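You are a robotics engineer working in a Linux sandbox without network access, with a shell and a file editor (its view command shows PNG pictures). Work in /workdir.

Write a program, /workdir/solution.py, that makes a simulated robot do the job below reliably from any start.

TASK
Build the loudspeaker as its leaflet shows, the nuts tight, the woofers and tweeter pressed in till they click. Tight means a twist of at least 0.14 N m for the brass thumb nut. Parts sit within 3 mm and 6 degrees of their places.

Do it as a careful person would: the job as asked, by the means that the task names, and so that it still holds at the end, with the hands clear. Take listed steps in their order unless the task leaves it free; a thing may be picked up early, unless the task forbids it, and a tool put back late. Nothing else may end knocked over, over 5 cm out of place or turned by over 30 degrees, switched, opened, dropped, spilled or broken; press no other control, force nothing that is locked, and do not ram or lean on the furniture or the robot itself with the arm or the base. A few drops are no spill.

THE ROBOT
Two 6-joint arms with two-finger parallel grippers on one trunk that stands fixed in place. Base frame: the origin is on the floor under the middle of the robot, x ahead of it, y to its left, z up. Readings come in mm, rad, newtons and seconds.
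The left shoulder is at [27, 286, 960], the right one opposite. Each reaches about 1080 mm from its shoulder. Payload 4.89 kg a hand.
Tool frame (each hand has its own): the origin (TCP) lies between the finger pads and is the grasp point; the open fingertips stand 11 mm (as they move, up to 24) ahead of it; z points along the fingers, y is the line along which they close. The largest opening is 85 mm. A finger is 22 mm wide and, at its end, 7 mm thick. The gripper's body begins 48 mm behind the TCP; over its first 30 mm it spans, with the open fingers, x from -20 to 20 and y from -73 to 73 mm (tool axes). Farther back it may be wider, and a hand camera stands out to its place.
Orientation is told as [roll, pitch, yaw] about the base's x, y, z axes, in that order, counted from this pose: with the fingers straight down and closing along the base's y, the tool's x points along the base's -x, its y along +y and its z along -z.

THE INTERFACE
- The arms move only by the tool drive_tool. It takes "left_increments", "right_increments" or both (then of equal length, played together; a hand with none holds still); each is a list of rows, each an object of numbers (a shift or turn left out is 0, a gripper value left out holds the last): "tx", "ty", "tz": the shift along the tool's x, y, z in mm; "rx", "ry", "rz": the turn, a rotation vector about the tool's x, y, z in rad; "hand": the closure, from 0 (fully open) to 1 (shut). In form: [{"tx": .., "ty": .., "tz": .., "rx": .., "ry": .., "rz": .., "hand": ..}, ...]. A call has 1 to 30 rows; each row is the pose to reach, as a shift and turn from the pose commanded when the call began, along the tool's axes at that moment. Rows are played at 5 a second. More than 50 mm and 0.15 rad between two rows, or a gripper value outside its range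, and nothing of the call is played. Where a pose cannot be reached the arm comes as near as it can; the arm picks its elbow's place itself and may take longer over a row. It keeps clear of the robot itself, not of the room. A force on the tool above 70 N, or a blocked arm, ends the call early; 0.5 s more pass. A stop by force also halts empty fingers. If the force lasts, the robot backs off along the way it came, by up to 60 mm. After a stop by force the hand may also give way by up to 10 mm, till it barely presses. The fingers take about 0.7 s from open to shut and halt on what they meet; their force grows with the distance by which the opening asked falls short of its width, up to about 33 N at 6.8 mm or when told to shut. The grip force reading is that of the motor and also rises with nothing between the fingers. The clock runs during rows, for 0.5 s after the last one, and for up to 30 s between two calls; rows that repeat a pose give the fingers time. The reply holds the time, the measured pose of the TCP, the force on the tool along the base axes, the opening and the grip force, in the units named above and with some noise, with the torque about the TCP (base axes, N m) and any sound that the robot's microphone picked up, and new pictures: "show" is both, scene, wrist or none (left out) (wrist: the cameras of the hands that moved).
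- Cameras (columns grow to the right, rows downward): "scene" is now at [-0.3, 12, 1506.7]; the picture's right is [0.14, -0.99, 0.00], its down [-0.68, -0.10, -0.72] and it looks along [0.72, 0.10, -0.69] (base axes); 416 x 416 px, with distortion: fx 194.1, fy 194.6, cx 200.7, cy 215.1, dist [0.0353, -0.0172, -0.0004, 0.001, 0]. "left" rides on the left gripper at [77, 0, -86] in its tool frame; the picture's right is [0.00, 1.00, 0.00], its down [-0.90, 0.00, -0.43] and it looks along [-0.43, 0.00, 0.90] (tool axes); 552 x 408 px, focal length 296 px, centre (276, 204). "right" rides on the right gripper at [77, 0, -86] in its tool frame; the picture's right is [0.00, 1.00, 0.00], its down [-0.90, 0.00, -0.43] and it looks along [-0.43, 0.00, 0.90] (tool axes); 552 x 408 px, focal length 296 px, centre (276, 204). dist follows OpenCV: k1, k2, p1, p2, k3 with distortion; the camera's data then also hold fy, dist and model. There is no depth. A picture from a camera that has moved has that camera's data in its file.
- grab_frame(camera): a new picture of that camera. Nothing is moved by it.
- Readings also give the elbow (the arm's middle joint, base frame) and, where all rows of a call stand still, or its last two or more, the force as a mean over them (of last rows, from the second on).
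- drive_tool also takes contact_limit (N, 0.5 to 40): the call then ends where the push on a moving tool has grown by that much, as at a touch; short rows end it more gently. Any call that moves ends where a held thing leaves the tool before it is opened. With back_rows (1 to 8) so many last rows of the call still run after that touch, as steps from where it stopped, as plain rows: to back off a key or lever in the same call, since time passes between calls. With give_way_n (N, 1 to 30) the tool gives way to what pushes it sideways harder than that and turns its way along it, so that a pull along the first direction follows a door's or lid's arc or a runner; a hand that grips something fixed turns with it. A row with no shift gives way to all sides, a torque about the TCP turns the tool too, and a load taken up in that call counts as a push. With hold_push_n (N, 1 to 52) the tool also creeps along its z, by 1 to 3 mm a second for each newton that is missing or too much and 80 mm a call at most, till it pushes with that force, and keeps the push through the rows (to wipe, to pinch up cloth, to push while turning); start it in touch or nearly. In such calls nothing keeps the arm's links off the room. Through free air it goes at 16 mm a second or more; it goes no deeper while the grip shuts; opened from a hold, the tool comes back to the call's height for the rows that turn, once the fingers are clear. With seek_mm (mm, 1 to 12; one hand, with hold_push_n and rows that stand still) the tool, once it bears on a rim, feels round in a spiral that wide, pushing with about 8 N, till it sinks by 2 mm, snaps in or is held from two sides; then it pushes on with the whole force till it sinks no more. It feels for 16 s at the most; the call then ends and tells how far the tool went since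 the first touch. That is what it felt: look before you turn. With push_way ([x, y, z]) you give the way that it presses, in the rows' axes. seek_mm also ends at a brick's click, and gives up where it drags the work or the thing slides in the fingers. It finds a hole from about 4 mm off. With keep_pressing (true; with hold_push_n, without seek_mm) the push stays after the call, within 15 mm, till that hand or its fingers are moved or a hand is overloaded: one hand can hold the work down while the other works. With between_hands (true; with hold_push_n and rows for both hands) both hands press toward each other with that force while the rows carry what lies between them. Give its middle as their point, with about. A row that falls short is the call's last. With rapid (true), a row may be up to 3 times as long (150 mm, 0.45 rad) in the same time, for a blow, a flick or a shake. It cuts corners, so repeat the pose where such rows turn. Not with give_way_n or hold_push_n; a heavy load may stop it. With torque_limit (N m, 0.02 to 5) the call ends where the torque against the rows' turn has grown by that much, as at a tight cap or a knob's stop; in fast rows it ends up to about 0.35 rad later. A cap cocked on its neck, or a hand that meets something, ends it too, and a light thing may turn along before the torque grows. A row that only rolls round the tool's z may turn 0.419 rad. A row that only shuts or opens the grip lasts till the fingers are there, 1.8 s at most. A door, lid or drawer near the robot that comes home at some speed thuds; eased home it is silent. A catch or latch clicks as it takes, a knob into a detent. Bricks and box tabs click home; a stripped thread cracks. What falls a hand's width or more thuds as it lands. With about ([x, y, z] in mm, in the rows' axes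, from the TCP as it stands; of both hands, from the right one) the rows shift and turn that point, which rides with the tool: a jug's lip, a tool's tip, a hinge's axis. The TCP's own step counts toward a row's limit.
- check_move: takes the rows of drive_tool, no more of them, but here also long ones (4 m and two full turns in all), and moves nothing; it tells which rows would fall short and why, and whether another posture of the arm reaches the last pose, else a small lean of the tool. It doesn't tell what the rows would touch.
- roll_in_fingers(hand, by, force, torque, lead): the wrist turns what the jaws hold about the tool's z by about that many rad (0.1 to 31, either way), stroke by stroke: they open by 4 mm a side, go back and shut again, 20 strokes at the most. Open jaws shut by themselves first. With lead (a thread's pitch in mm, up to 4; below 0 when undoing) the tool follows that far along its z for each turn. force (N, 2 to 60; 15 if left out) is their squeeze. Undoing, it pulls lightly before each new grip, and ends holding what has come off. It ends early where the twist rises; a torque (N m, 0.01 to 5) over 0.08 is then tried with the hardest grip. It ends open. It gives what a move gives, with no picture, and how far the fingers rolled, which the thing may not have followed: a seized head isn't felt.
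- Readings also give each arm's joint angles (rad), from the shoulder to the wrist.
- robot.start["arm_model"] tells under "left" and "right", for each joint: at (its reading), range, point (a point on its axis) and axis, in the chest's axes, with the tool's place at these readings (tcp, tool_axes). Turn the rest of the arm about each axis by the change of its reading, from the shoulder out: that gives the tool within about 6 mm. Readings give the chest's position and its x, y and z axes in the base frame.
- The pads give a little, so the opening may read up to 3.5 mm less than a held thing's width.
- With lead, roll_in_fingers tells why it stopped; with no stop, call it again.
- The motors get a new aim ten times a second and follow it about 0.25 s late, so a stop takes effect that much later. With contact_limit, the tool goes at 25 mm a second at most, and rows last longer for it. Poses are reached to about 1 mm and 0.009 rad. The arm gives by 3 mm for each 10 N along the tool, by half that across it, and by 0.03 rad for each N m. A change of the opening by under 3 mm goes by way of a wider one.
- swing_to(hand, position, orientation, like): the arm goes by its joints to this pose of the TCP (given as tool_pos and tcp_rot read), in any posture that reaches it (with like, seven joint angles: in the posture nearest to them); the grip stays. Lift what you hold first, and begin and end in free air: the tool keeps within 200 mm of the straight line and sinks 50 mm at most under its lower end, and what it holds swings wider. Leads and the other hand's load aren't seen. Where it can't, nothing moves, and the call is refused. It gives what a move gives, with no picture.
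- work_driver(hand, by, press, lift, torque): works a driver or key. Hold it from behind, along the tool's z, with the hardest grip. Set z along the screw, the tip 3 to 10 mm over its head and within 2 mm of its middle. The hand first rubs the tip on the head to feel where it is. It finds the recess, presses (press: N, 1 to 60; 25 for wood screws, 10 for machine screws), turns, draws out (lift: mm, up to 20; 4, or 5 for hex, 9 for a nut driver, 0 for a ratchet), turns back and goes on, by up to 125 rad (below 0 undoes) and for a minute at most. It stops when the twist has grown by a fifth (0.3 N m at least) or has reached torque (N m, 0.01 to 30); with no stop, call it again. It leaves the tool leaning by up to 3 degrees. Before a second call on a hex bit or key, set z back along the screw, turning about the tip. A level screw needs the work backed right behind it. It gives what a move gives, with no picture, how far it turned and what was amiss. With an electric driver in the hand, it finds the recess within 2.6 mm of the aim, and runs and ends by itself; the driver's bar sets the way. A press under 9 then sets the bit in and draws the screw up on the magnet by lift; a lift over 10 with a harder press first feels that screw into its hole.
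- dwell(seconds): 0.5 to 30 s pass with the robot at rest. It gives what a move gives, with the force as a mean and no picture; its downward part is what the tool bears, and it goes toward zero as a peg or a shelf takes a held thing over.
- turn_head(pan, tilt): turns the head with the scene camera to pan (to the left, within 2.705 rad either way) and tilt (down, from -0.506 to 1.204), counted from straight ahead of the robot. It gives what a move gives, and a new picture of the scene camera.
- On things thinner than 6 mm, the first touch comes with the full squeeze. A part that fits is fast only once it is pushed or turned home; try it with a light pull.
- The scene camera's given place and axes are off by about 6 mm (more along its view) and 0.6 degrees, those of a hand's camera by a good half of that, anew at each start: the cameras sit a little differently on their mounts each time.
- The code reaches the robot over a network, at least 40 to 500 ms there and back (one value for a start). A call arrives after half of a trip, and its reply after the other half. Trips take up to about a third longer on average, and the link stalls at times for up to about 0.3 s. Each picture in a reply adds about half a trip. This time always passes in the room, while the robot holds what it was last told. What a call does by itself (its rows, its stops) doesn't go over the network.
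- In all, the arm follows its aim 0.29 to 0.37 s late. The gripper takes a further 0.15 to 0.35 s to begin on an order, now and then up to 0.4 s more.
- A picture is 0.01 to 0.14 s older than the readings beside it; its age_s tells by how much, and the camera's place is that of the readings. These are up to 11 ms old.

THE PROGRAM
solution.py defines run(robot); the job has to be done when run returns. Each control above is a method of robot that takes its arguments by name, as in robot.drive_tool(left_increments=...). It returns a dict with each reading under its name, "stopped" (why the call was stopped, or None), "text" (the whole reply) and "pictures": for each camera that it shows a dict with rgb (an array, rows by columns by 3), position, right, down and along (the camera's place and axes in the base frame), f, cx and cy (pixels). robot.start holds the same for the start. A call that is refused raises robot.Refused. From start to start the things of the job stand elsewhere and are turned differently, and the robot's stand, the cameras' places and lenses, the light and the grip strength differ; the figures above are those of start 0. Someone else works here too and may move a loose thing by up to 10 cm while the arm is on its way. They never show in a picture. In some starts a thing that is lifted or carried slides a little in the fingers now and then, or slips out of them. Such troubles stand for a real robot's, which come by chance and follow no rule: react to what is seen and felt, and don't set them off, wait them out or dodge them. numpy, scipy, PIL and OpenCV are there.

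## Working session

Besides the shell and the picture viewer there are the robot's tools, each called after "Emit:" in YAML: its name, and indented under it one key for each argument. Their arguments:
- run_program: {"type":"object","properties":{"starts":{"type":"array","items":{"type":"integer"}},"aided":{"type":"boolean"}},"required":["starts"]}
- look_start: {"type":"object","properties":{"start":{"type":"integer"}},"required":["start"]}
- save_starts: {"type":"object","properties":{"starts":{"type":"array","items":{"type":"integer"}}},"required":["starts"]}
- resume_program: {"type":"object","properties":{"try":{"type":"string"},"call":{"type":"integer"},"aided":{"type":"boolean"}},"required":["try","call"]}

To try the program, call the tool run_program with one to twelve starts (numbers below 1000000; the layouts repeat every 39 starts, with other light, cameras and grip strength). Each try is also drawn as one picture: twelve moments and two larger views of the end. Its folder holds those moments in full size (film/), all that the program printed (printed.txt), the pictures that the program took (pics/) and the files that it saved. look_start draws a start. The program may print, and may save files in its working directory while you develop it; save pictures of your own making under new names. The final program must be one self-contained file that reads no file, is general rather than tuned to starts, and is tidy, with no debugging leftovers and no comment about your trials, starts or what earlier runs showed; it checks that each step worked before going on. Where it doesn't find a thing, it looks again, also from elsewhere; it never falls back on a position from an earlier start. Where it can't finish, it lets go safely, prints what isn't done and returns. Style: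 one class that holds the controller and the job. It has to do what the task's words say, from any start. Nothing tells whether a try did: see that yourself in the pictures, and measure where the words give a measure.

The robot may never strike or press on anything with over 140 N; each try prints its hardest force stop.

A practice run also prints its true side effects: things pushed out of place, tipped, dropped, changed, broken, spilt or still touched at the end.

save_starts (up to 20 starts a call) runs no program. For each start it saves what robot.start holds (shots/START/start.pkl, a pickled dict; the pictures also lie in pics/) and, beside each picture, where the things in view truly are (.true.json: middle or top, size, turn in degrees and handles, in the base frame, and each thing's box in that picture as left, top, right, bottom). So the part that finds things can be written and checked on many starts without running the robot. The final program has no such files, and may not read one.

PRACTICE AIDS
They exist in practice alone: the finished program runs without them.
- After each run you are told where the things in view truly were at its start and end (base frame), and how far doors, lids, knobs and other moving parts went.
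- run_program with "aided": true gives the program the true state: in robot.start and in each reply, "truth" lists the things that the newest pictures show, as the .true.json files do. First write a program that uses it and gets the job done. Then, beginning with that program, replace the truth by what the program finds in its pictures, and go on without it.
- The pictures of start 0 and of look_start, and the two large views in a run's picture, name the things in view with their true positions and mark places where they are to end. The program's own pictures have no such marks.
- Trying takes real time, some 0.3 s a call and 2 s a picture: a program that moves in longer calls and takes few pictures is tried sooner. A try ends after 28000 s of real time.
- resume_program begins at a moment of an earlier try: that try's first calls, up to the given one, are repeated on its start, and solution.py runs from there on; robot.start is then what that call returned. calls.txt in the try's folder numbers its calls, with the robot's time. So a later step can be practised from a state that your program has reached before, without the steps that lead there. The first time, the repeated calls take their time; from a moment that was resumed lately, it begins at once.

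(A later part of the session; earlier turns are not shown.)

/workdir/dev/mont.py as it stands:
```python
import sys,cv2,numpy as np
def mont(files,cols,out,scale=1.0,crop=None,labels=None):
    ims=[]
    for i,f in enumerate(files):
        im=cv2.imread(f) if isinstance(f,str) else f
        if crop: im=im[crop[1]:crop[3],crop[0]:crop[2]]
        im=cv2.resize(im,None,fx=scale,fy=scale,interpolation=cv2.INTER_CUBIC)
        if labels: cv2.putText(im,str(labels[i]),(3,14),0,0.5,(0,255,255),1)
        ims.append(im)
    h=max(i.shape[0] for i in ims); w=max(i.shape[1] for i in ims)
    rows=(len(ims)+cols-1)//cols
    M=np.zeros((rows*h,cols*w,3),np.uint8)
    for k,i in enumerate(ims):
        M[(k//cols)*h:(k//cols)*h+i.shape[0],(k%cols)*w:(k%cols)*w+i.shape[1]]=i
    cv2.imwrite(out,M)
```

View /workdir/v/m.png

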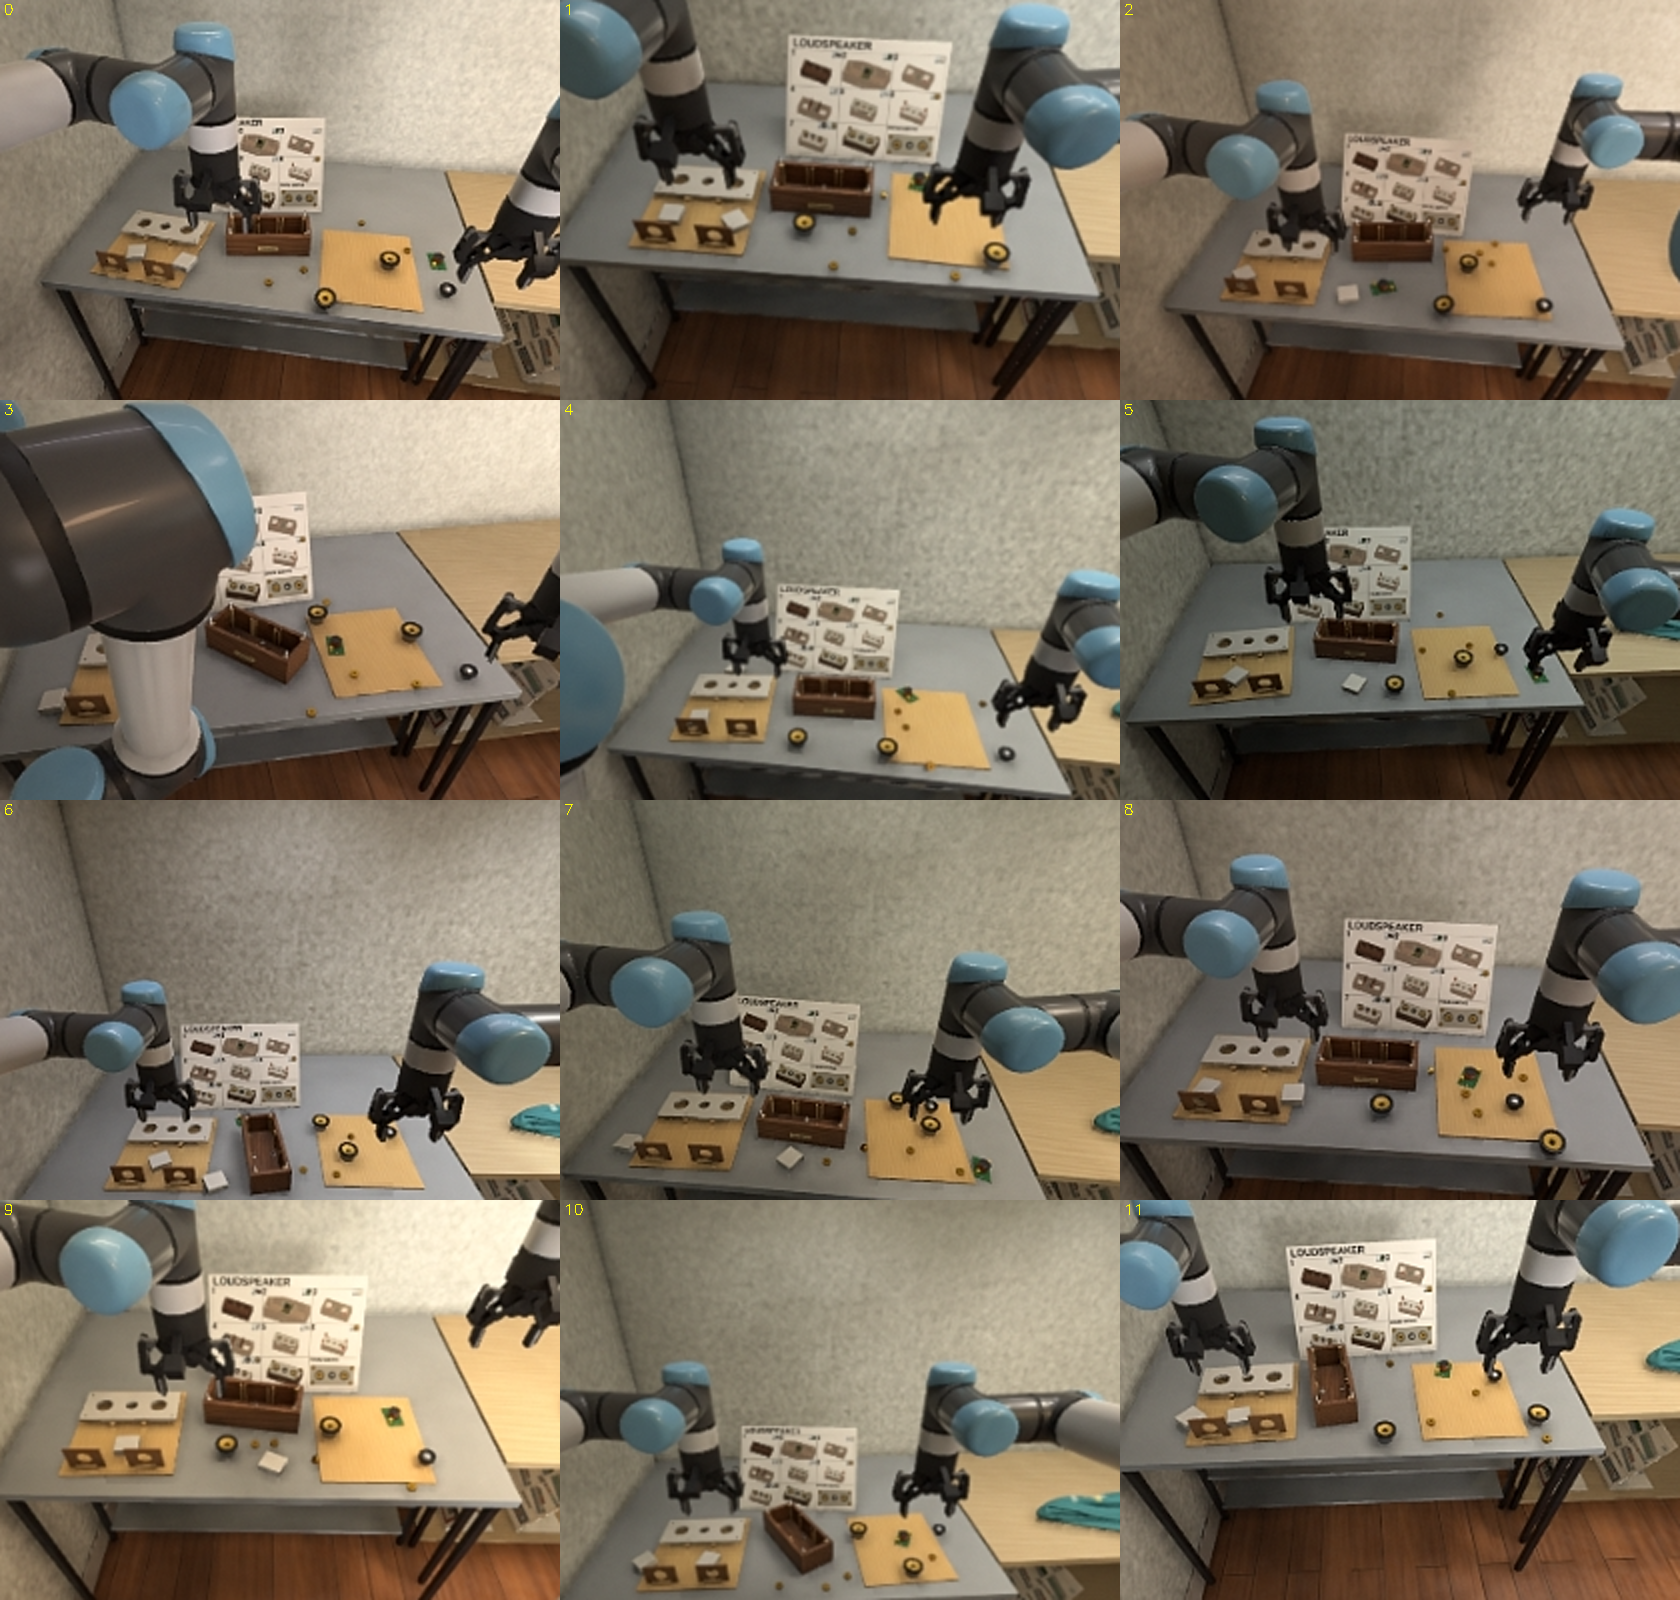

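```bash
cd /workdir; cat > dev/base.py <<'E'
import math, pickle, time
import numpy as np, cv2
from scipy.spatial.transform import Rotation as Rot
R0=np.diag([-1.,1.,-1.])
def rpy(r=0,p=0,y=0): return Rot.from_euler('xyz',[r,p,y]).as_matrix()@R0
class B:
    def __init__(s,robot):
        s.robot=robot; s.last=robot.start; s.n=0
        s.cmd={h:s.pose(h) for h in('left','right')}
    def pose(s,h):
        return np.array(s.last[h+'_tool_pos'],float), rpy(*s.last[h+'_tcp_rot'])
    def take(s,r):
        s.last={**s.last,**r}; return r
    def go(s,h,p=None,R=None,hand=None,step=45,ang=0.14,hold=0,**kw):
        p0,Ra=s.cmd[h]
        p=p0 if p is None else np.array(p,float); R=Ra if R is None else R
        rv=Rot.from_matrix(Ra.T@R).as_rotvec()
        n=max(1,int(math.ceil(max(np.linalg.norm(p-p0)/step,np.linalg.norm(rv)/ang))))
        poses=[(p0+(p-p0)*k/n,Ra@Rot.from_rotvec(rv*k/n).as_matrix()) for k in range(1,n+1)]
        poses+= [poses[-1]]*hold
        while poses:
            ch,poses=poses[:30],poses[30:]
            pc,Rc=s.cmd[h]; rows=[]
            for q,Q in ch:
                t=Rc.T@(q-pc); w=Rot.from_matrix(Rc.T@Q).as_rotvec()
                row=dict(zip(('tx','ty','tz','rx','ry','rz'),map(float,[*t,*w])))
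                if hand is not None: row['hand']=float(hand)
                rows.append(row)
            r=s.take(s.robot.drive_tool(**{h+'_increments':rows},**kw))
            if r['stopped']:
                print('STOP',r['stopped']); s.cmd[h]=s.pose(h); return r
            s.cmd[h]=ch[-1]
        return r
    def snap(s,h,name):
        r=s.robot.grab_frame(camera=h); pic=r['pictures'][h]
        pickle.dump((pic,r.get('truth'),{k:v for k,v in s.last.items() if k not in('pictures','truth')}),open(name+'.pkl','wb'))
        cv2.imwrite(name+'.png',pic['rgb'][...,::-1]); return pic
    def look(s,h,target,dist,R,name):
        al=R@np.array([-.43,0,.903]); c=np.array(target,float)-al*dist
        s.go(h,c-R@np.array([77,0,-86.]),R)
        print(name,s.cmd[h][0].round(1),s.pose(h)[0], s.last[h+'_tcp_rot'],s.last['t'])
        return s.snap(h,name)
E
cat > dev/e1.py <<'E'
def run(robot):
    b=B(robot)
    b.go('left',[500,450,1100])
    R=rpy(0,-0.8,0)
    b.look('right',[1040,30,900],330,R,'leaf0')
    for i,(y,z) in enumerate([(130,960),(30,960),(-70,960),(-70,880),(30,880),(130,880)]):
        b.look('right',[1040,y,z],220,R,f'leaf{i+1}')
    print(b.last['text'])
    b.go('right',[700,-100,1050],rpy())
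    V=rpy(0,0.444,0)
    b.look('right',[868,73,788],260,V,'cab')
    b.look('right',[868,73,788],230,rpy(),'cab2')
    b.look('right',[952,-176,760],200,rpy(),'xo')
    b.look('right',[751,107,760],200,rpy(),'woo')
    b.look('right',[862,-367,760],180,rpy(),'tw')
    b.look('right',[755,-8,750],160,rpy(),'nut')
    b.go('right',[550,-350,1050])
    b.look('left',[883,373,764],260,V,'baf')
    b.look('left',[700,373,764],260,rpy(),'bra')
    b.look('left',[700,373,764],260,rpy(0,-0.6,0),'bra2')
    print(robot.grab_frame(camera='scene')['text'])
E
cat dev/base.py dev/e1.py > solution.py
```

```text
(no output)
```

Emit:
run_program:
  starts: [1]
  aided: true

```text
start 1: the program ran to its end; ended at 43 s after 36 calls; force stops 0; side effects: none; picture: runs/004_start1/film.png
truly, at the start (base frame, mm): speaker cabinet middle [868.0, 73.0, 788.0], turned -91.0 degrees; cabinet brace middle [684.0, 445.0, 778.0], turned -1.0 degrees; cabinet brace middle [682.0, 305.0, 778.0], turned -1.0 degrees; crossover board middle [952.0, -176.0, 760.0], turned 74.0 degrees; damping pad middle [762.0, 434.0, 758.0], turned -91.0 degrees; damping pad middle [752.0, 275.0, 758.0], turned 127.0 degrees; front baffle middle [883.0, 373.0, 764.0], turned -91.0 degrees; woofer middle [751.0, 107.0, 758.0], turned -69.0 degrees; woofer middle [685.0, -326.0, 766.0], turned 98.0 degrees; tweeter middle [862.0, -367.0, 761.0], turned 54.0 degrees; brass thumb nut middle [635.0, -239.0, 746.0], turned -138.0 degrees; brass thumb nut middle [890.0, -84.0, 751.0], turned 170.0 degrees; brass thumb nut middle [641.0, 30.0, 746.0], turned 63.0 degrees; brass thumb nut middle [755.0, -8.0, 746.0], turned 63.0 degrees; speaker parts board middle [828.0, -234.0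, 744.0], turned -93.0 degrees
truly, at the end (base frame, mm): speaker cabinet middle [868.0, 73.0, 788.0], turned -91.0 degrees; cabinet brace middle [684.0, 445.0, 778.0], turned -1.0 degrees; cabinet brace middle [682.0, 305.0, 778.0], turned -1.0 degrees; crossover board middle [952.0, -176.0, 760.0], turned 74.0 degrees; damping pad middle [762.0, 434.0, 758.0], turned -91.0 degrees; damping pad middle [752.0, 275.0, 758.0], turned 127.0 degrees; front baffle middle [883.0, 373.0, 764.0], turned -91.0 degrees; woofer middle [751.0, 107.0, 758.0], turned -69.0 degrees; woofer middle [726.0, -290.0, 766.0], turned 96.0 degrees; tweeter middle [862.0, -367.0, 761.0], turned 54.0 degrees; brass thumb nut middle [635.0, -239.0, 746.0], turned -138.0 degrees; brass thumb nut middle [641.0, 30.0, 746.0], turned 63.0 degrees; brass thumb nut middle [755.0, -8.0, 746.0], turned 63.0 degrees; speaker panel board middle [813.0, 373.0, 750.0], turned -91.0 degrees
leaf0 [ 842.7   30.  1001.1] [ 842.2   27.2 1000.1] [-0.002, -0.794, -0.004] 4.4
leaf1 [ 946.9  130.  1025.9] [ 934.2  119.2 1023.6] [0.002, -0.797, -0.005] 6.3
leaf2 [ 946.9   30.  1025.9] [ 934.8   18.6 1023.9] [0.004, -0.801, -0.005] 7.9
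leaf3 [ 946.9  -70.  1025.9] [ 935.1  -79.1 1023.4] [0.004, -0.801, -0.005] 9.5
leaf4 [946.9 -70.  945.9] [937.4 -80.2 942.9] [0.002, -0.801, -0.005] 10.9
leaf5 [946.9  30.  945.9] [937.6  17.6 943.9] [0.0, -0.798, -0.005] 12.5
leaf6 [946.9 130.  945.9] [936.1 118.1 944. ] [0.0, -0.798, -0.005] 14.1
t: 14.1
left_tool_pos: [500.0, 449.7, 1097.9]
left_tcp_rot: [0.0, 0.0, 0.0]
left_force: [0.1, -0.8, -1.2]
left_ft_torque: [-0.02, -0.01, 0.0]
left_grip_width: 85.2
left_grasp_force: 0.1
left_joint angles: [-0.375, -0.164, 0.0, 1.836, 1.672, 1.571, -0.377]
left_elbow: [-2.5, 390.4, 1378.2]
right_tool_pos: [936.1, 118.1, 944.0]
right_tcp_rot: [0.0, -0.798, -0.005]
right_force: [0.4, 0.7, 1.3]
right_ft_torque: [-0.03, 0.02, -0.03]
right_grip_width: 85.3
right_grasp_force: 0.0
right_joint angles: [0.503, 1.302, 0.0, 0.337, 2.37, 1.927, 0.37]
right_elbow: [417.3, -217.8, 1072.2]
right joints allow a turn about the tool's z of: [2.618, -3.316]
chest position: [-0.1, -0.0, 960.1]
chest axes: [[1.0, 0.0001, 0.0], [-0.0001, 1.0, -0.0001], [0.0, 0.0001, 1.0]]
head pan, tilt: [0.089, 0.871]
cab [900.5  73.  937.3] [786.9 -24.4 991.4] [0.007, 0.215, 0.002] 18.5
cab2 [846.1  73.  909.7] [741.1 -26.6 951.9] [0.003, -0.228, 0.0] 20.4
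xo [ 943.  -176.   854.6] [ 847.8 -276.2  917.6] [0.005, -0.226, 0.0] 22.8
woo [742.  107.  854.6] [652.6   9.6 874.3] [0.0, -0.23, 0.0] 25.4
tw [ 861.6 -367.   836.5] [ 771.6 -464.8  883.9] [0.005, -0.227, 0.0] 28.6
nut [763.2  -8.  808.5] [ 680.5 -106.5  834.7] [0.0, -0.229, -0.002] 31.4
baf [915.5 373.  913.3] [854.4 382.7 938.8] [0.002, 0.376, -0.002] 37.5
bra [665.2 373.  912.8] [605.5 382.9 923.2] [0.0, -0.07, 0.0] 40.1
bra2 [587.3 373.  867.1] [528.6 383.1 872.8] [0.005, -0.663, -0.003] 42.1
taken
```

```bash
cd /workdir; ls runs/004_start1 runs/004_start1/*/ | head -80; cat runs/004_start1/calls.txt | cut -c1-200 | head -40; python3 -c "
import sys; sys.path.insert(0,'dev')
from mont import *
mont([cv2.imread(f'runs/004_start1/leaf{s}.png')[::-1,::-1] for s in (0,1,2,3,4,5,6)],3,'v/m.png',1.2)
"
```

```text
runs/004_start1:
baf.pkl
baf.png
bra.pkl
bra.png
bra2.pkl
bra2.png
cab.pkl
cab.png
cab2.pkl
cab2.png
calls.txt
film
film.png
leaf0.pkl
leaf0.png
leaf1.pkl
leaf1.png
leaf2.pkl
leaf2.png
leaf3.pkl
leaf3.png
leaf4.pkl
leaf4.png
leaf5.pkl
leaf5.png
leaf6.pkl
leaf6.png
nut.pkl
nut.png
pics
printed.txt
solution.py
tw.pkl
tw.png
woo.pkl
woo.png
xo.pkl
xo.png

runs/004_start1/film/:
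00_0s.png
01_6s.png
02_6s.png
03_13s.png
04_18s.png
05_25s.png
06_25s.png
07_31s.png
08_38s.png
09_42s.png
10_42s.png
11_43s.png

runs/004_start1/pics/:
000_left.json
000_left.png
000_right.json
000_right.png
000_scene.json
000_scene.png
003_right.json
003_right.png
006_right.json
006_right.png
008_right.json
008_right.png
010_right.json
010_right.png
012_right.json
012_right.png
015_right.json
015_right.png
017_right.json
017_right.png
021_right.json
021_right.png
023_right.json
023_right.png
025_right.json
1 1.8 s drive_tool
2 4.4 s drive_tool
3 4.5 s grab_frame
4 6.3 s drive_tool
5 6.4 s grab_frame
6 7.9 s drive_tool
7 8.1 s grab_frame
8 9.5 s drive_tool
9 9.6 s grab_frame
10 10.9 s drive_tool
11 11.1 s grab_frame
12 12.5 s drive_tool
13 12.6 s grab_frame
14 14.1 s drive_tool
15 14.2 s grab_frame
16 16.7 s drive_tool
17 18.5 s drive_tool
18 18.6 s grab_frame
19 20.4 s drive_tool
20 20.5 s grab_frame
21 22.8 s drive_tool
22 22.9 s grab_frame
23 25.4 s drive_tool
24 25.5 s grab_frame
25 28.6 s drive_tool
26 28.7 s grab_frame
27 31.4 s drive_tool
28 31.5 s grab_frame
29 34.6 s drive_tool
30 37.5 s drive_tool
31 37.7 s grab_frame
32 40.1 s drive_tool
33 40.2 s grab_frame
34 42.1 s drive_tool
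35 42.2 s grab_frame
36 42.4 s grab_frame
```

View /workdir/v/m.png

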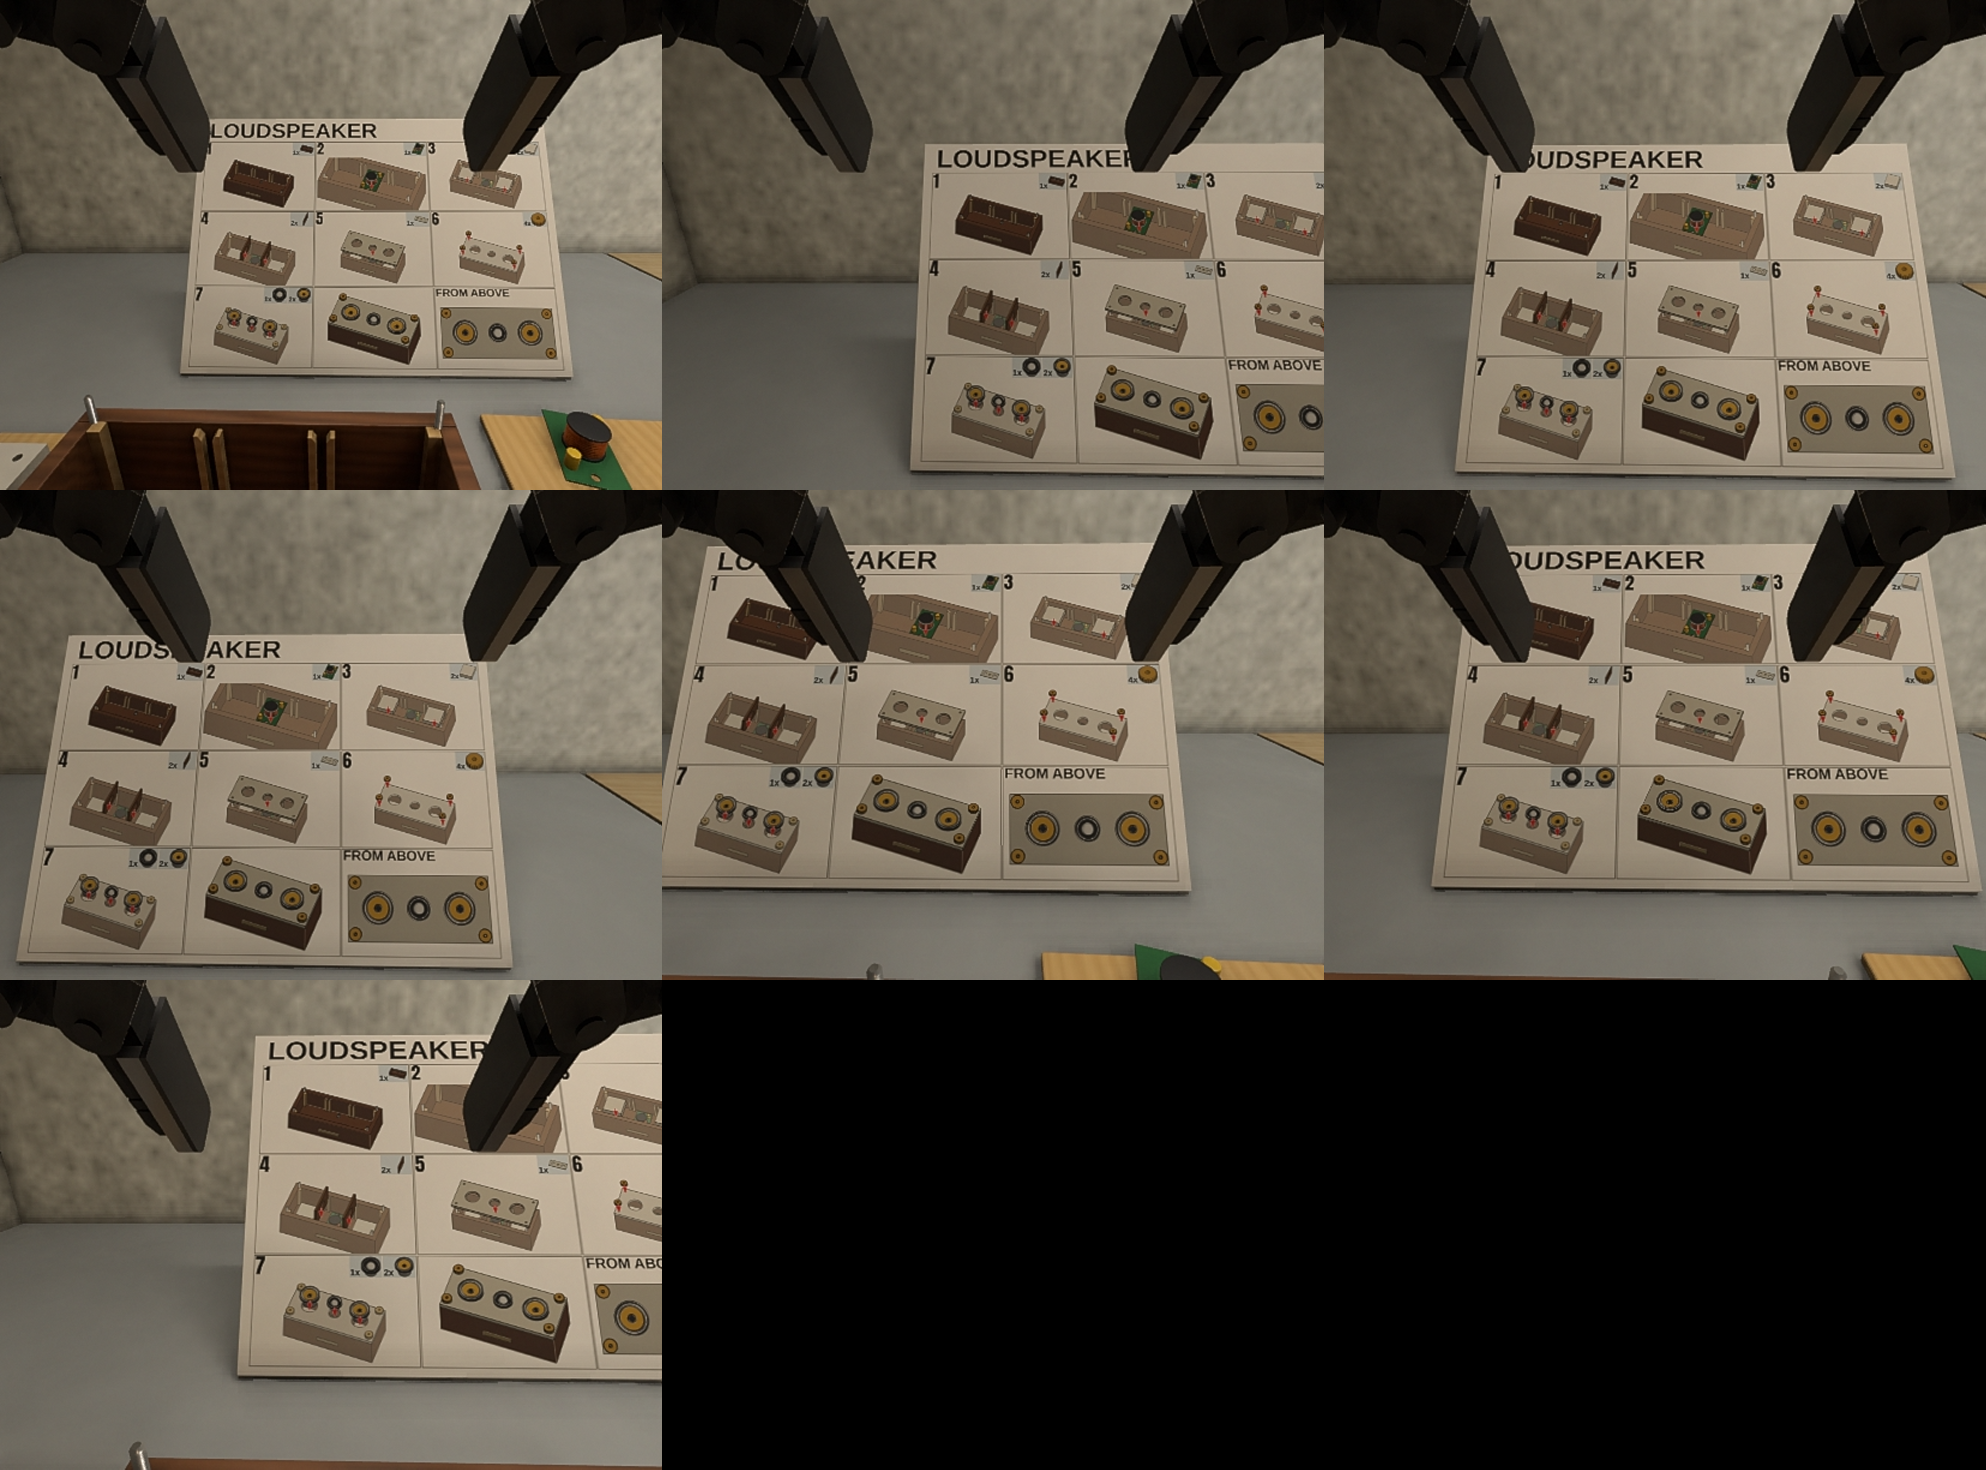

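```bash
cd /workdir; python3 -c "
import sys; sys.path.insert(0,'dev')
from mont import *
mont([cv2.imread(f'runs/004_start1/{s}.png')[::-1,::-1] for s in 'cab cab2 xo woo tw nut baf bra bra2'.split()],3,'v/m.png',1.0)
"
```

```text
(no output)
```

View /workdir/v/m.png

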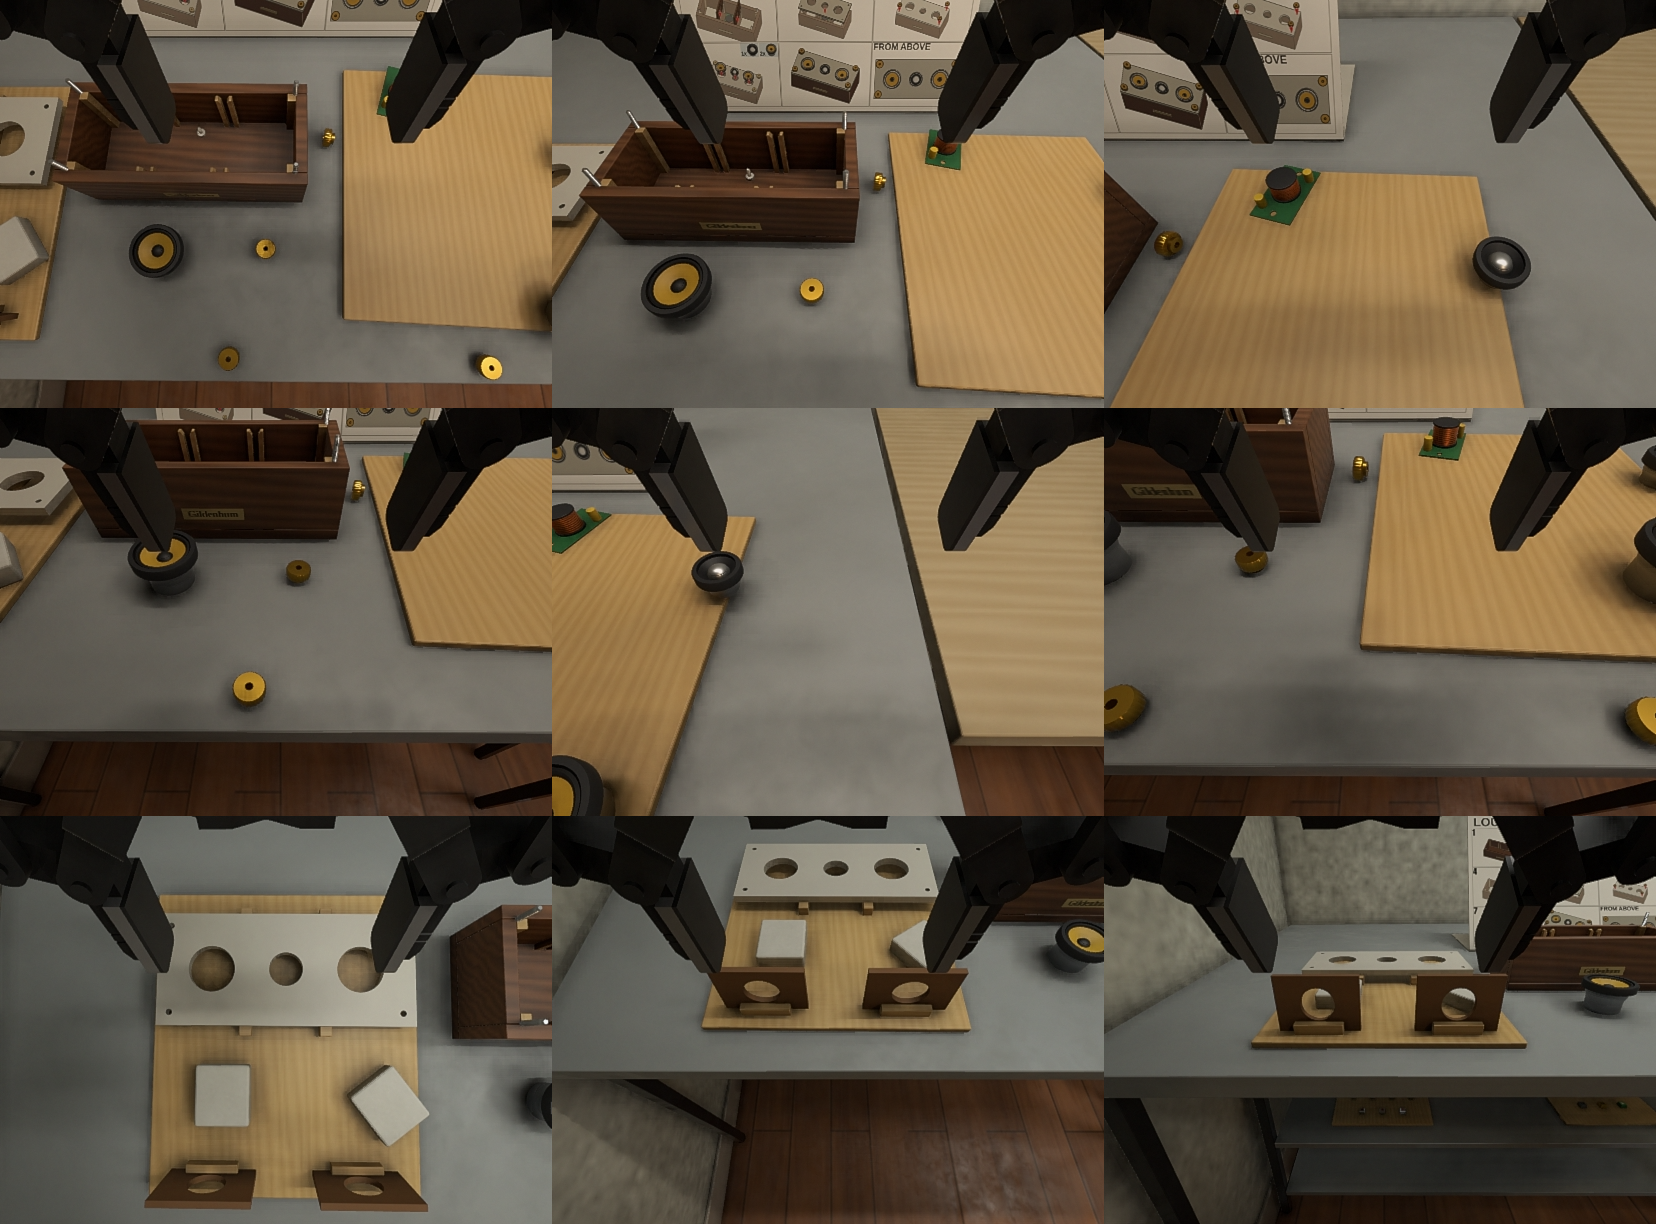

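```bash
cd /workdir; cat > dev/base.py <<'E'
import math, pickle, time
import numpy as np, cv2
from scipy.spatial.transform import Rotation as Rot
R0=np.diag([-1.,1.,-1.])
UP=np.array([0,0,1.])
def rpy(r=0,p=0,y=0): return Rot.from_euler('xyz',[r,p,y]).as_matrix()@R0
def rotv(v): return Rot.from_rotvec(v).as_matrix()
def unit(v): v=np.asarray(v,float); return v/np.linalg.norm(v)
def wrap(a,per=2*math.pi): return (a+per/2)%per-per/2
def orient(yaw,tilt=(0,0,0)): return rotv(tilt)@rpy(0,0,yaw)
def split(R):
    a=-R[:,2]; c=np.cross(UP,a); n=np.linalg.norm(c)
    tilt=c/n*math.atan2(n,a[2]) if n>1e-9 else np.zeros(3)
    Y=rotv(-tilt)@R@R0
    return math.atan2(Y[1,0],Y[0,0]),tilt
CAM=np.array([77,0,-86.]); ALONG=unit([-.43,0,.903])
class B:
    def __init__(s,robot):
        s.robot=robot; s.last=robot.start; s.n=0
    def pose(s,h):
        return np.array(s.last[h+'_tool_pos'],float), rpy(*s.last[h+'_tcp_rot'])
    def take(s,r):
        s.last={**s.last,**r}; return r
    def arm(s,h,p,R):
        sg=1 if h=='left' else -1
        w=p-242*R[:,2]-np.array([60,420*sg,960.]); r=math.hypot(w[0],w[1])
        az=math.atan2(w[1],w[0])+sg*math.asin(min(1,134/r))
        n=np.array([-math.sin(az),math.cos(az),0]); u=unit(np.cross(R[:,2],n))
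        w4=w-100*u+sg*134*n
        roll=math.atan2(-R[:,0]@np.cross(u,R[:,2]),-R[:,0]@u)
        return 817-np.linalg.norm(w4),roll,az
    def go(s,h,p=None,R=None,hand=None,step=45,ang=0.14,hold=0,fix=True,**kw):
        p0,Ra=s.pose(h)
        p=p0 if p is None else np.array(p,float); R=Ra if R is None else R
        y0,t0=split(Ra); y1,t1=split(R)
        _,r0,a0=s.arm(h,p0,Ra); m,r1,a1=s.arm(h,p,R)
        if m<2 or abs(r1)>3.0: print('UNREACH',m,r1)
        want=(r1-r0)+(a1-a0); y1=y0+want+wrap(y1-y0-want)
        n=max(1,int(math.ceil(max(np.linalg.norm(p-p0)/step,math.hypot(y1-y0,np.linalg.norm(t1-t0))*1.05/ang))))
        poses=[(p0+(p-p0)*k/n,orient(y0+(y1-y0)*k/n,t0+(t1-t0)*k/n)) for k in range(1,n+1)]
        poses+= [poses[-1]]*hold
        while poses:
            ch,poses=poses[:20],poses[20:]
            pc,Rc=s.pose(h); rows=[]
            for q,Q in ch:
                t=Rc.T@(q-pc); w=Rot.from_matrix(Rc.T@Q).as_rotvec()
                row=dict(zip(('tx','ty','tz','rx','ry','rz'),map(float,[*t,*w])))
                if hand is not None: row['hand']=float(hand)
                rows.append(row)
            r=s.take(s.robot.drive_tool(**{h+'_increments':rows},**kw))
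            if r['stopped']:
                print('STOP',r['stopped']); return r
        if fix and np.linalg.norm(s.pose(h)[0]-p)>0.5: return s.go(h,p,R,hold=1,fix=False)
        return r
    def snap(s,h,name):
        r=s.robot.grab_frame(camera=h); pic=r['pictures'][h]
        pickle.dump((pic,r.get('truth'),{k:v for k,v in s.last.items() if k not in('pictures','truth')}),open(name+'.pkl','wb'))
        cv2.imwrite(name+'.png',pic['rgb'][...,::-1]); return pic
    def look(s,h,target,dist,R,name):
        c=np.array(target,float)-R@ALONG*dist; p=c-R@CAM
        m,r,_=s.arm(h,p,R)
        if m<3 or abs(r)>3.0 or p[2]<770: print(name,'skip',m,r,p); return
        s.go(h,p,R)
        print(name,p.round(1),(s.pose(h)[0]-p).round(1),round(m),round(r,2),s.last[h+'_joint angles'],s.last['t'])
        return s.snap(h,name)
def view(yaw,lean): # camera leans by lean from straight down
    return rpy(0,0.444-lean,yaw)
E
cat > dev/e2.py <<'E'
def run(robot):
    b=B(robot)
    b.go('left',[450,500,1100])
    b.go('right',[650,-100,1050])
    C=[784,10,790]
    for i,(yaw,lean,d) in enumerate([(0,0,260),(0,.444,250),(0,.8,260),(1.57,0.1,260),(1.57,0.6,260),(2.6,0,260),(-1.0,0.,260),(-1.57,0.3,260),(-2.2,0,260),(0,0.05,190),(1.57,.1,190)]):
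        b.look('right',C,d,view(yaw,lean),f'cab{i}')
    b.go('right',[700,-50,1050],rpy())
    for i,(y,z) in enumerate([(10,990),(-70,990),(90,990),(90,920),(10,920)]):
        b.look('right',[1100,y,z],190,rpy(0,-0.95,0),f'leaf{i}')
    b.go('right',[750,-200,1000],rpy())
    for i,(yaw,lean,d) in enumerate([(0,0.1,170),(0.6,.444,150),(0,.9,170),(1.57,0.8,170)]):
        b.look('right',[879,-348,770],d,view(yaw,lean),f'woo{i}')
    for i,(yaw,lean,d) in enumerate([(0,0.3,160),(0,.9,160)]):
        b.look('right',[909,-208,765],d,view(yaw,lean),f'tw{i}')
    for i,(yaw,lean,d) in enumerate([(0,0.1,140),(0,.7,140),(1.57,1.0,140),(0,1.15,150)]):
        b.look('right',[742,-330,765],d,view(yaw,lean),f'nut{i}')
    b.go('right',[700,-330,1000],rpy())
    b.go('right',[450,-450,1050],rpy())
    b.go('left',[700,350,1050],rpy())
    for i,(yaw,lean,d) in enumerate([(0,0,260),(0,.6,250),(1.57,0.1,260),(-1.57,0.4,260),(-2.6,0,260),(2.2,0,260)]):
        b.look('left',[820,338,765],d,view(yaw,lean),f'baf{i}')
    for i,(yaw,lean,d) in enumerate([(0,0,220),(0,.9,220),(1.57,0.5,220),(-1.57,0.5,220)]):
        b.look('left',[620,330,780],d,view(yaw,lean),f'bra{i}')
    b.go('left',[750,200,1000],rpy())
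    b.look('left',[913,9,752],230,view(-0.5,0.3),'xo0')
    b.look('left',[913,9,752],200,view(-0.5,0.44),'xo1')
E
cat dev/base.py dev/e2.py > solution.py
```

```text
(no output)
```

Emit:
run_program:
  starts: [36]
  aided: true

```text
start 36: the program ran to its end; ended at 169 s after 96 calls; force stops 0; side effects: none; picture: runs/005_start36/film.png
truly, at the start (base frame, mm): speaker cabinet middle [784.0, 10.0, 788.0], turned -89.0 degrees; cabinet brace middle [615.0, 393.0, 778.0], turned 4.0 degrees; cabinet brace middle [625.0, 253.0, 778.0], turned 4.0 degrees; crossover board middle [913.0, 9.0, 752.0], turned 7.0 degrees; damping pad middle [686.0, 488.0, 755.0], turned -39.0 degrees; damping pad middle [676.0, 160.0, 754.0], turned -162.0 degrees; front baffle middle [820.0, 338.0, 764.0], turned -86.0 degrees; woofer middle [596.0, -125.0, 758.0], turned -94.0 degrees; woofer middle [879.0, -348.0, 766.0], turned -152.0 degrees; tweeter middle [909.0, -208.0, 761.0], turned -87.0 degrees; brass thumb nut middle [690.0, -4.0, 746.0], turned 38.0 degrees; brass thumb nut middle [634.0, 46.0, 746.0], turned -143.0 degrees; brass thumb nut middle [798.0, -292.0, 754.0], turned 153.0 degrees; brass thumb nut middle [742.0, -330.0, 754.0], turned 153.0 degrees; speaker panel board middle [750.0, 333.0, 750.0], turned -86.0 degrees; speaker parts board middle [775.0, -292.0, 744.0], turned -92.0 degrees
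truly, at the end (base frame, mm): speaker cabinet middle [784.0, 10.0, 788.0], turned -89.0 degrees; cabinet brace middle [615.0, 393.0, 778.0], turned 4.0 degrees; cabinet brace middle [625.0, 253.0, 778.0], turned 4.0 degrees; damping pad middle [686.0, 488.0, 755.0], turned -39.0 degrees; damping pad middle [676.0, 160.0, 754.0], turned -162.0 degrees; front baffle middle [820.0, 338.0, 764.0], turned -86.0 degrees; woofer middle [596.0, -125.0, 758.0], turned -94.0 degrees; woofer middle [879.0, -348.0, 766.0], turned -152.0 degrees; tweeter middle [909.0, -208.0, 761.0], turned -87.0 degrees; brass thumb nut middle [690.0, -4.0, 746.0], turned 38.0 degrees; brass thumb nut middle [634.0, 46.0, 746.0], turned -143.0 degrees; brass thumb nut middle [798.0, -292.0, 754.0], turned 153.0 degrees; brass thumb nut middle [742.0, -330.0, 754.0], turned 153.0 degrees; speaker panel board middle [750.0, 333.0, 750.0], turned -86.0 degrees; speaker leaflet middle [1073.0, 92.0, 873.0], turned -95.0 degrees
[1027.69102208   90.         1035.94641874]
leaf3 skip -38.255246230123475 -0.2666348306486139 [1027.69102208   90.          965.94641874]
leaf4 skip 2.4487224966831036 -0.21328717035916642 [1027.69102208   10.          965.94641874]
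woo0 skip -19.728363668472753 0.06318277215471081 [ 905.44225855 -348.          832.21337684]
woo1 [ 889.3 -340.9  819.4] [-0.2  1.3  0.1] 88 0.67 [-0.063, 0.983, 0.0, 0.937, 1.923, 1.574, -0.661] 65.5
woo2 [ 852.8 -348.   832.3] [ 0.1  0.2 -0. ] 228 0.08 [-0.093, 0.764, 0.0, 1.532, 2.749, 1.525, -0.082] 69.5
woo3 [ 879.  -367.9  834.6] [0.5 0.5 0.1] 100 1.79 [-0.202, 0.944, 0.0, 0.988, 1.854, 1.227, -1.791] 74.8
tw0 skip -7.264068649619958 -0.08499639577321216 [ 925.51449057 -208.          821.67439194]
tw1 [ 890.6 -208.   821.1] [ 0.5 -0.3 -0.9] 164 -0.1 [0.108, 0.906, 0.0, 1.283, 2.639, 1.623, 0.096] 80.0
nut0 [ 771.4 -330.   797.4] [0.6 0.1 0.1] 117 0.05 [-0.056, 0.916, 0.0, 1.075, 1.641, 1.588, -0.052] 84.0
nut1 [ 748.  -330.   808.3] [0.4 0.  0.5] 292 0.07 [-0.07, 0.635, 0.0, 1.747, 2.641, 1.553, -0.072] 87.7
nut2 [ 742.  -337.   808.2] [-0.2  0.1  0.4] 241 1.88 [-0.264, 0.7, 0.0, 1.58, 2.119, 1.035, -1.874] 91.7
nut3 [ 719.5 -330.   810.7] [-0.1 -0.1  0.3] 400 0.07 [-0.087, 0.674, 0.0, 2.072, 3.449, 1.517, -0.061] 97.2
baf0 skip -11.390507064560893 -0.05256357557261678 [852.48340247 338.         914.26274017]
baf1 [768.2 338.  898.3] [-0.3  0.3  0.5] 231 -0.08 [-0.079, 0.555, 0.0, 1.548, 2.265, 1.562, -0.077] 110.3
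baf2 [820.  355.4 916.8] [-0.4 -0.5  1. ] 141 1.36 [-0.201, 0.716, 0.0, 1.189, 1.827, 1.23, 1.354] 115.6
baf3 [820.  366.2 915.1] [ 0.  -0.6  0.3] 137 -1.66 [-0.089, 0.717, 0.0, 1.173, 1.895, 1.62, -1.66] 124.2
baf4 [792.2 321.3 914.3] [ 0.  -0.1 -0.9] 246 -2.62 [0.03, 0.576, 0.0, 1.599, 2.557, 1.808, -2.623] 128.7
baf5 [800.9 364.3 914.3] [-0.5  0.6  0.1] 228 2.0 [-0.241, 0.578, 0.0, 1.531, 2.285, 1.162, 1.997] 139.8
bra0 [652.5 330.  889.3] [-0.2  0.6 -0.6] 188 -0.06 [-0.066, 0.6, 0.0, 1.391, 1.552, 1.593, -0.056] 146.1
bra1 [554.6 330.  873.4] [-0.3 -0.5 -1.1] 519 -0.1 [-0.113, 0.182, 0.0, 2.4, 3.035, 1.522, -0.105] 150.2
bra2 [620.  306.1 891.5] [-0.2 -0.5  0.4] 327 1.56 [-0.01, 0.333, 0.0, 1.857, 2.192, 1.625, 1.559] 155.6
bra3 [620.  353.9 891.5] [-0.3  0.4 -0.6] 338 -1.72 [-0.147, 0.311, 0.0, 1.89, 2.19, 1.518, -1.714] 164.1
xo0 skip -68.41742677307604 -0.18505157311341092 [909.31419174  11.01356623 875.53926836]
xo1 skip -22.58410124189004 -0.19456756653801693 [905.4454562   13.12706609 846.60729396]
```

```bash
cd /workdir; head -16 runs/005_start36/printed.txt | cut -c1-110; python3 -c "
import sys,os; sys.path.insert(0,'dev')
from mont import *
L=[s for s in 'cab0 cab3 cab9 cab10 cab5 leaf0 leaf1 leaf2'.split() if os.path.exists(f'runs/005_start36/{s}.png')][:6]
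mont([cv2.imread(f'runs/005_start36/{s}.png')[::-1,::-1] for s in L],3,'v/m.png',1.1,labels=L)
"
```

```text
cab0 skip -76.87908935345388 -0.29416419968177826 [816.48340247  10.         939.26274017]
cab1 [753.5  10.  929.7] [-0.5  0.2 -0.2] 81 -0.39 [0.391, 0.848, 0.0, 0.901, 1.749, 1.569, 0.389] 10.3
cab2 [699.6  10.  917.3] [ 0.1 -0.6 -0.8] 203 -0.44 [0.466, 0.634, 0.0, 1.445, 2.4, 1.726, 0.44] 13.6
cab3 skip -2.7916057157041223 1.0637872984664032 [784.01387178  27.41970591 941.75997724]
cab4 [784.  -47.5 931.5] [ 0.5  0.6 -0.7] 100 1.3 [0.265, 0.803, 0.0, 0.998, 1.841, 1.422, -1.306] 18.9
cab5 [756.2  26.7 939.3] [0.6 0.1 0.8] 117 2.13 [0.518, 0.801, 0.0, 1.082, 2.112, 1.955, -2.126] 23.4
cab6 [801.6 -17.3 939.3] [0.3 0.1 0.4] 39 -1.19 [0.22, 0.995, 0.0, 0.621, 1.457, 1.154, 1.183] 32.7
cab7 [784.   23.1 942.2] [ 0.3 -0.2 -0.1] 65 -1.92 [0.351, 0.902, 0.0, 0.785, 1.728, 1.435, 1.923] 35.0
cab8 [764.9 -16.3 939.3] [ 0.2  0.7 -0.4] 183 -2.52 [0.274, 0.661, 0.0, 1.363, 2.379, 1.3, 2.524] 39.0
cab9 skip -45.996852255978865 -0.30517590972663383 [812.51062848  10.         870.78864862]
cab10 [784.   34.4 872.1] [0.3 0.3 0.5] 9 1.06 [0.487, 1.232, 0.0, 0.3, 1.365, 1.871, -1.056] 48.5
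leaf0 skip -6.288486387699891 -0.21328717035916642 [1027.69102208   10.         1035.94641874]
leaf1 [1027.7  -70.  1035.9] [0.7 0.1 0.7] 29 -0.16 [0.267, 1.143, 0.0, 0.531, 2.611, 1.787, 0.155] 57.7
leaf2 skip -46.664316581240655 -0.2666348306486139 [1027.69102208   90.         1035.94641874]
leaf3 skip -38.255246230123475 -0.2666348306486139 [1027.69102208   90.          965.94641874]
leaf4 skip 2.4487224966831036 -0.21328717035916642 [1027.69102208   10.          965.94641874]
```

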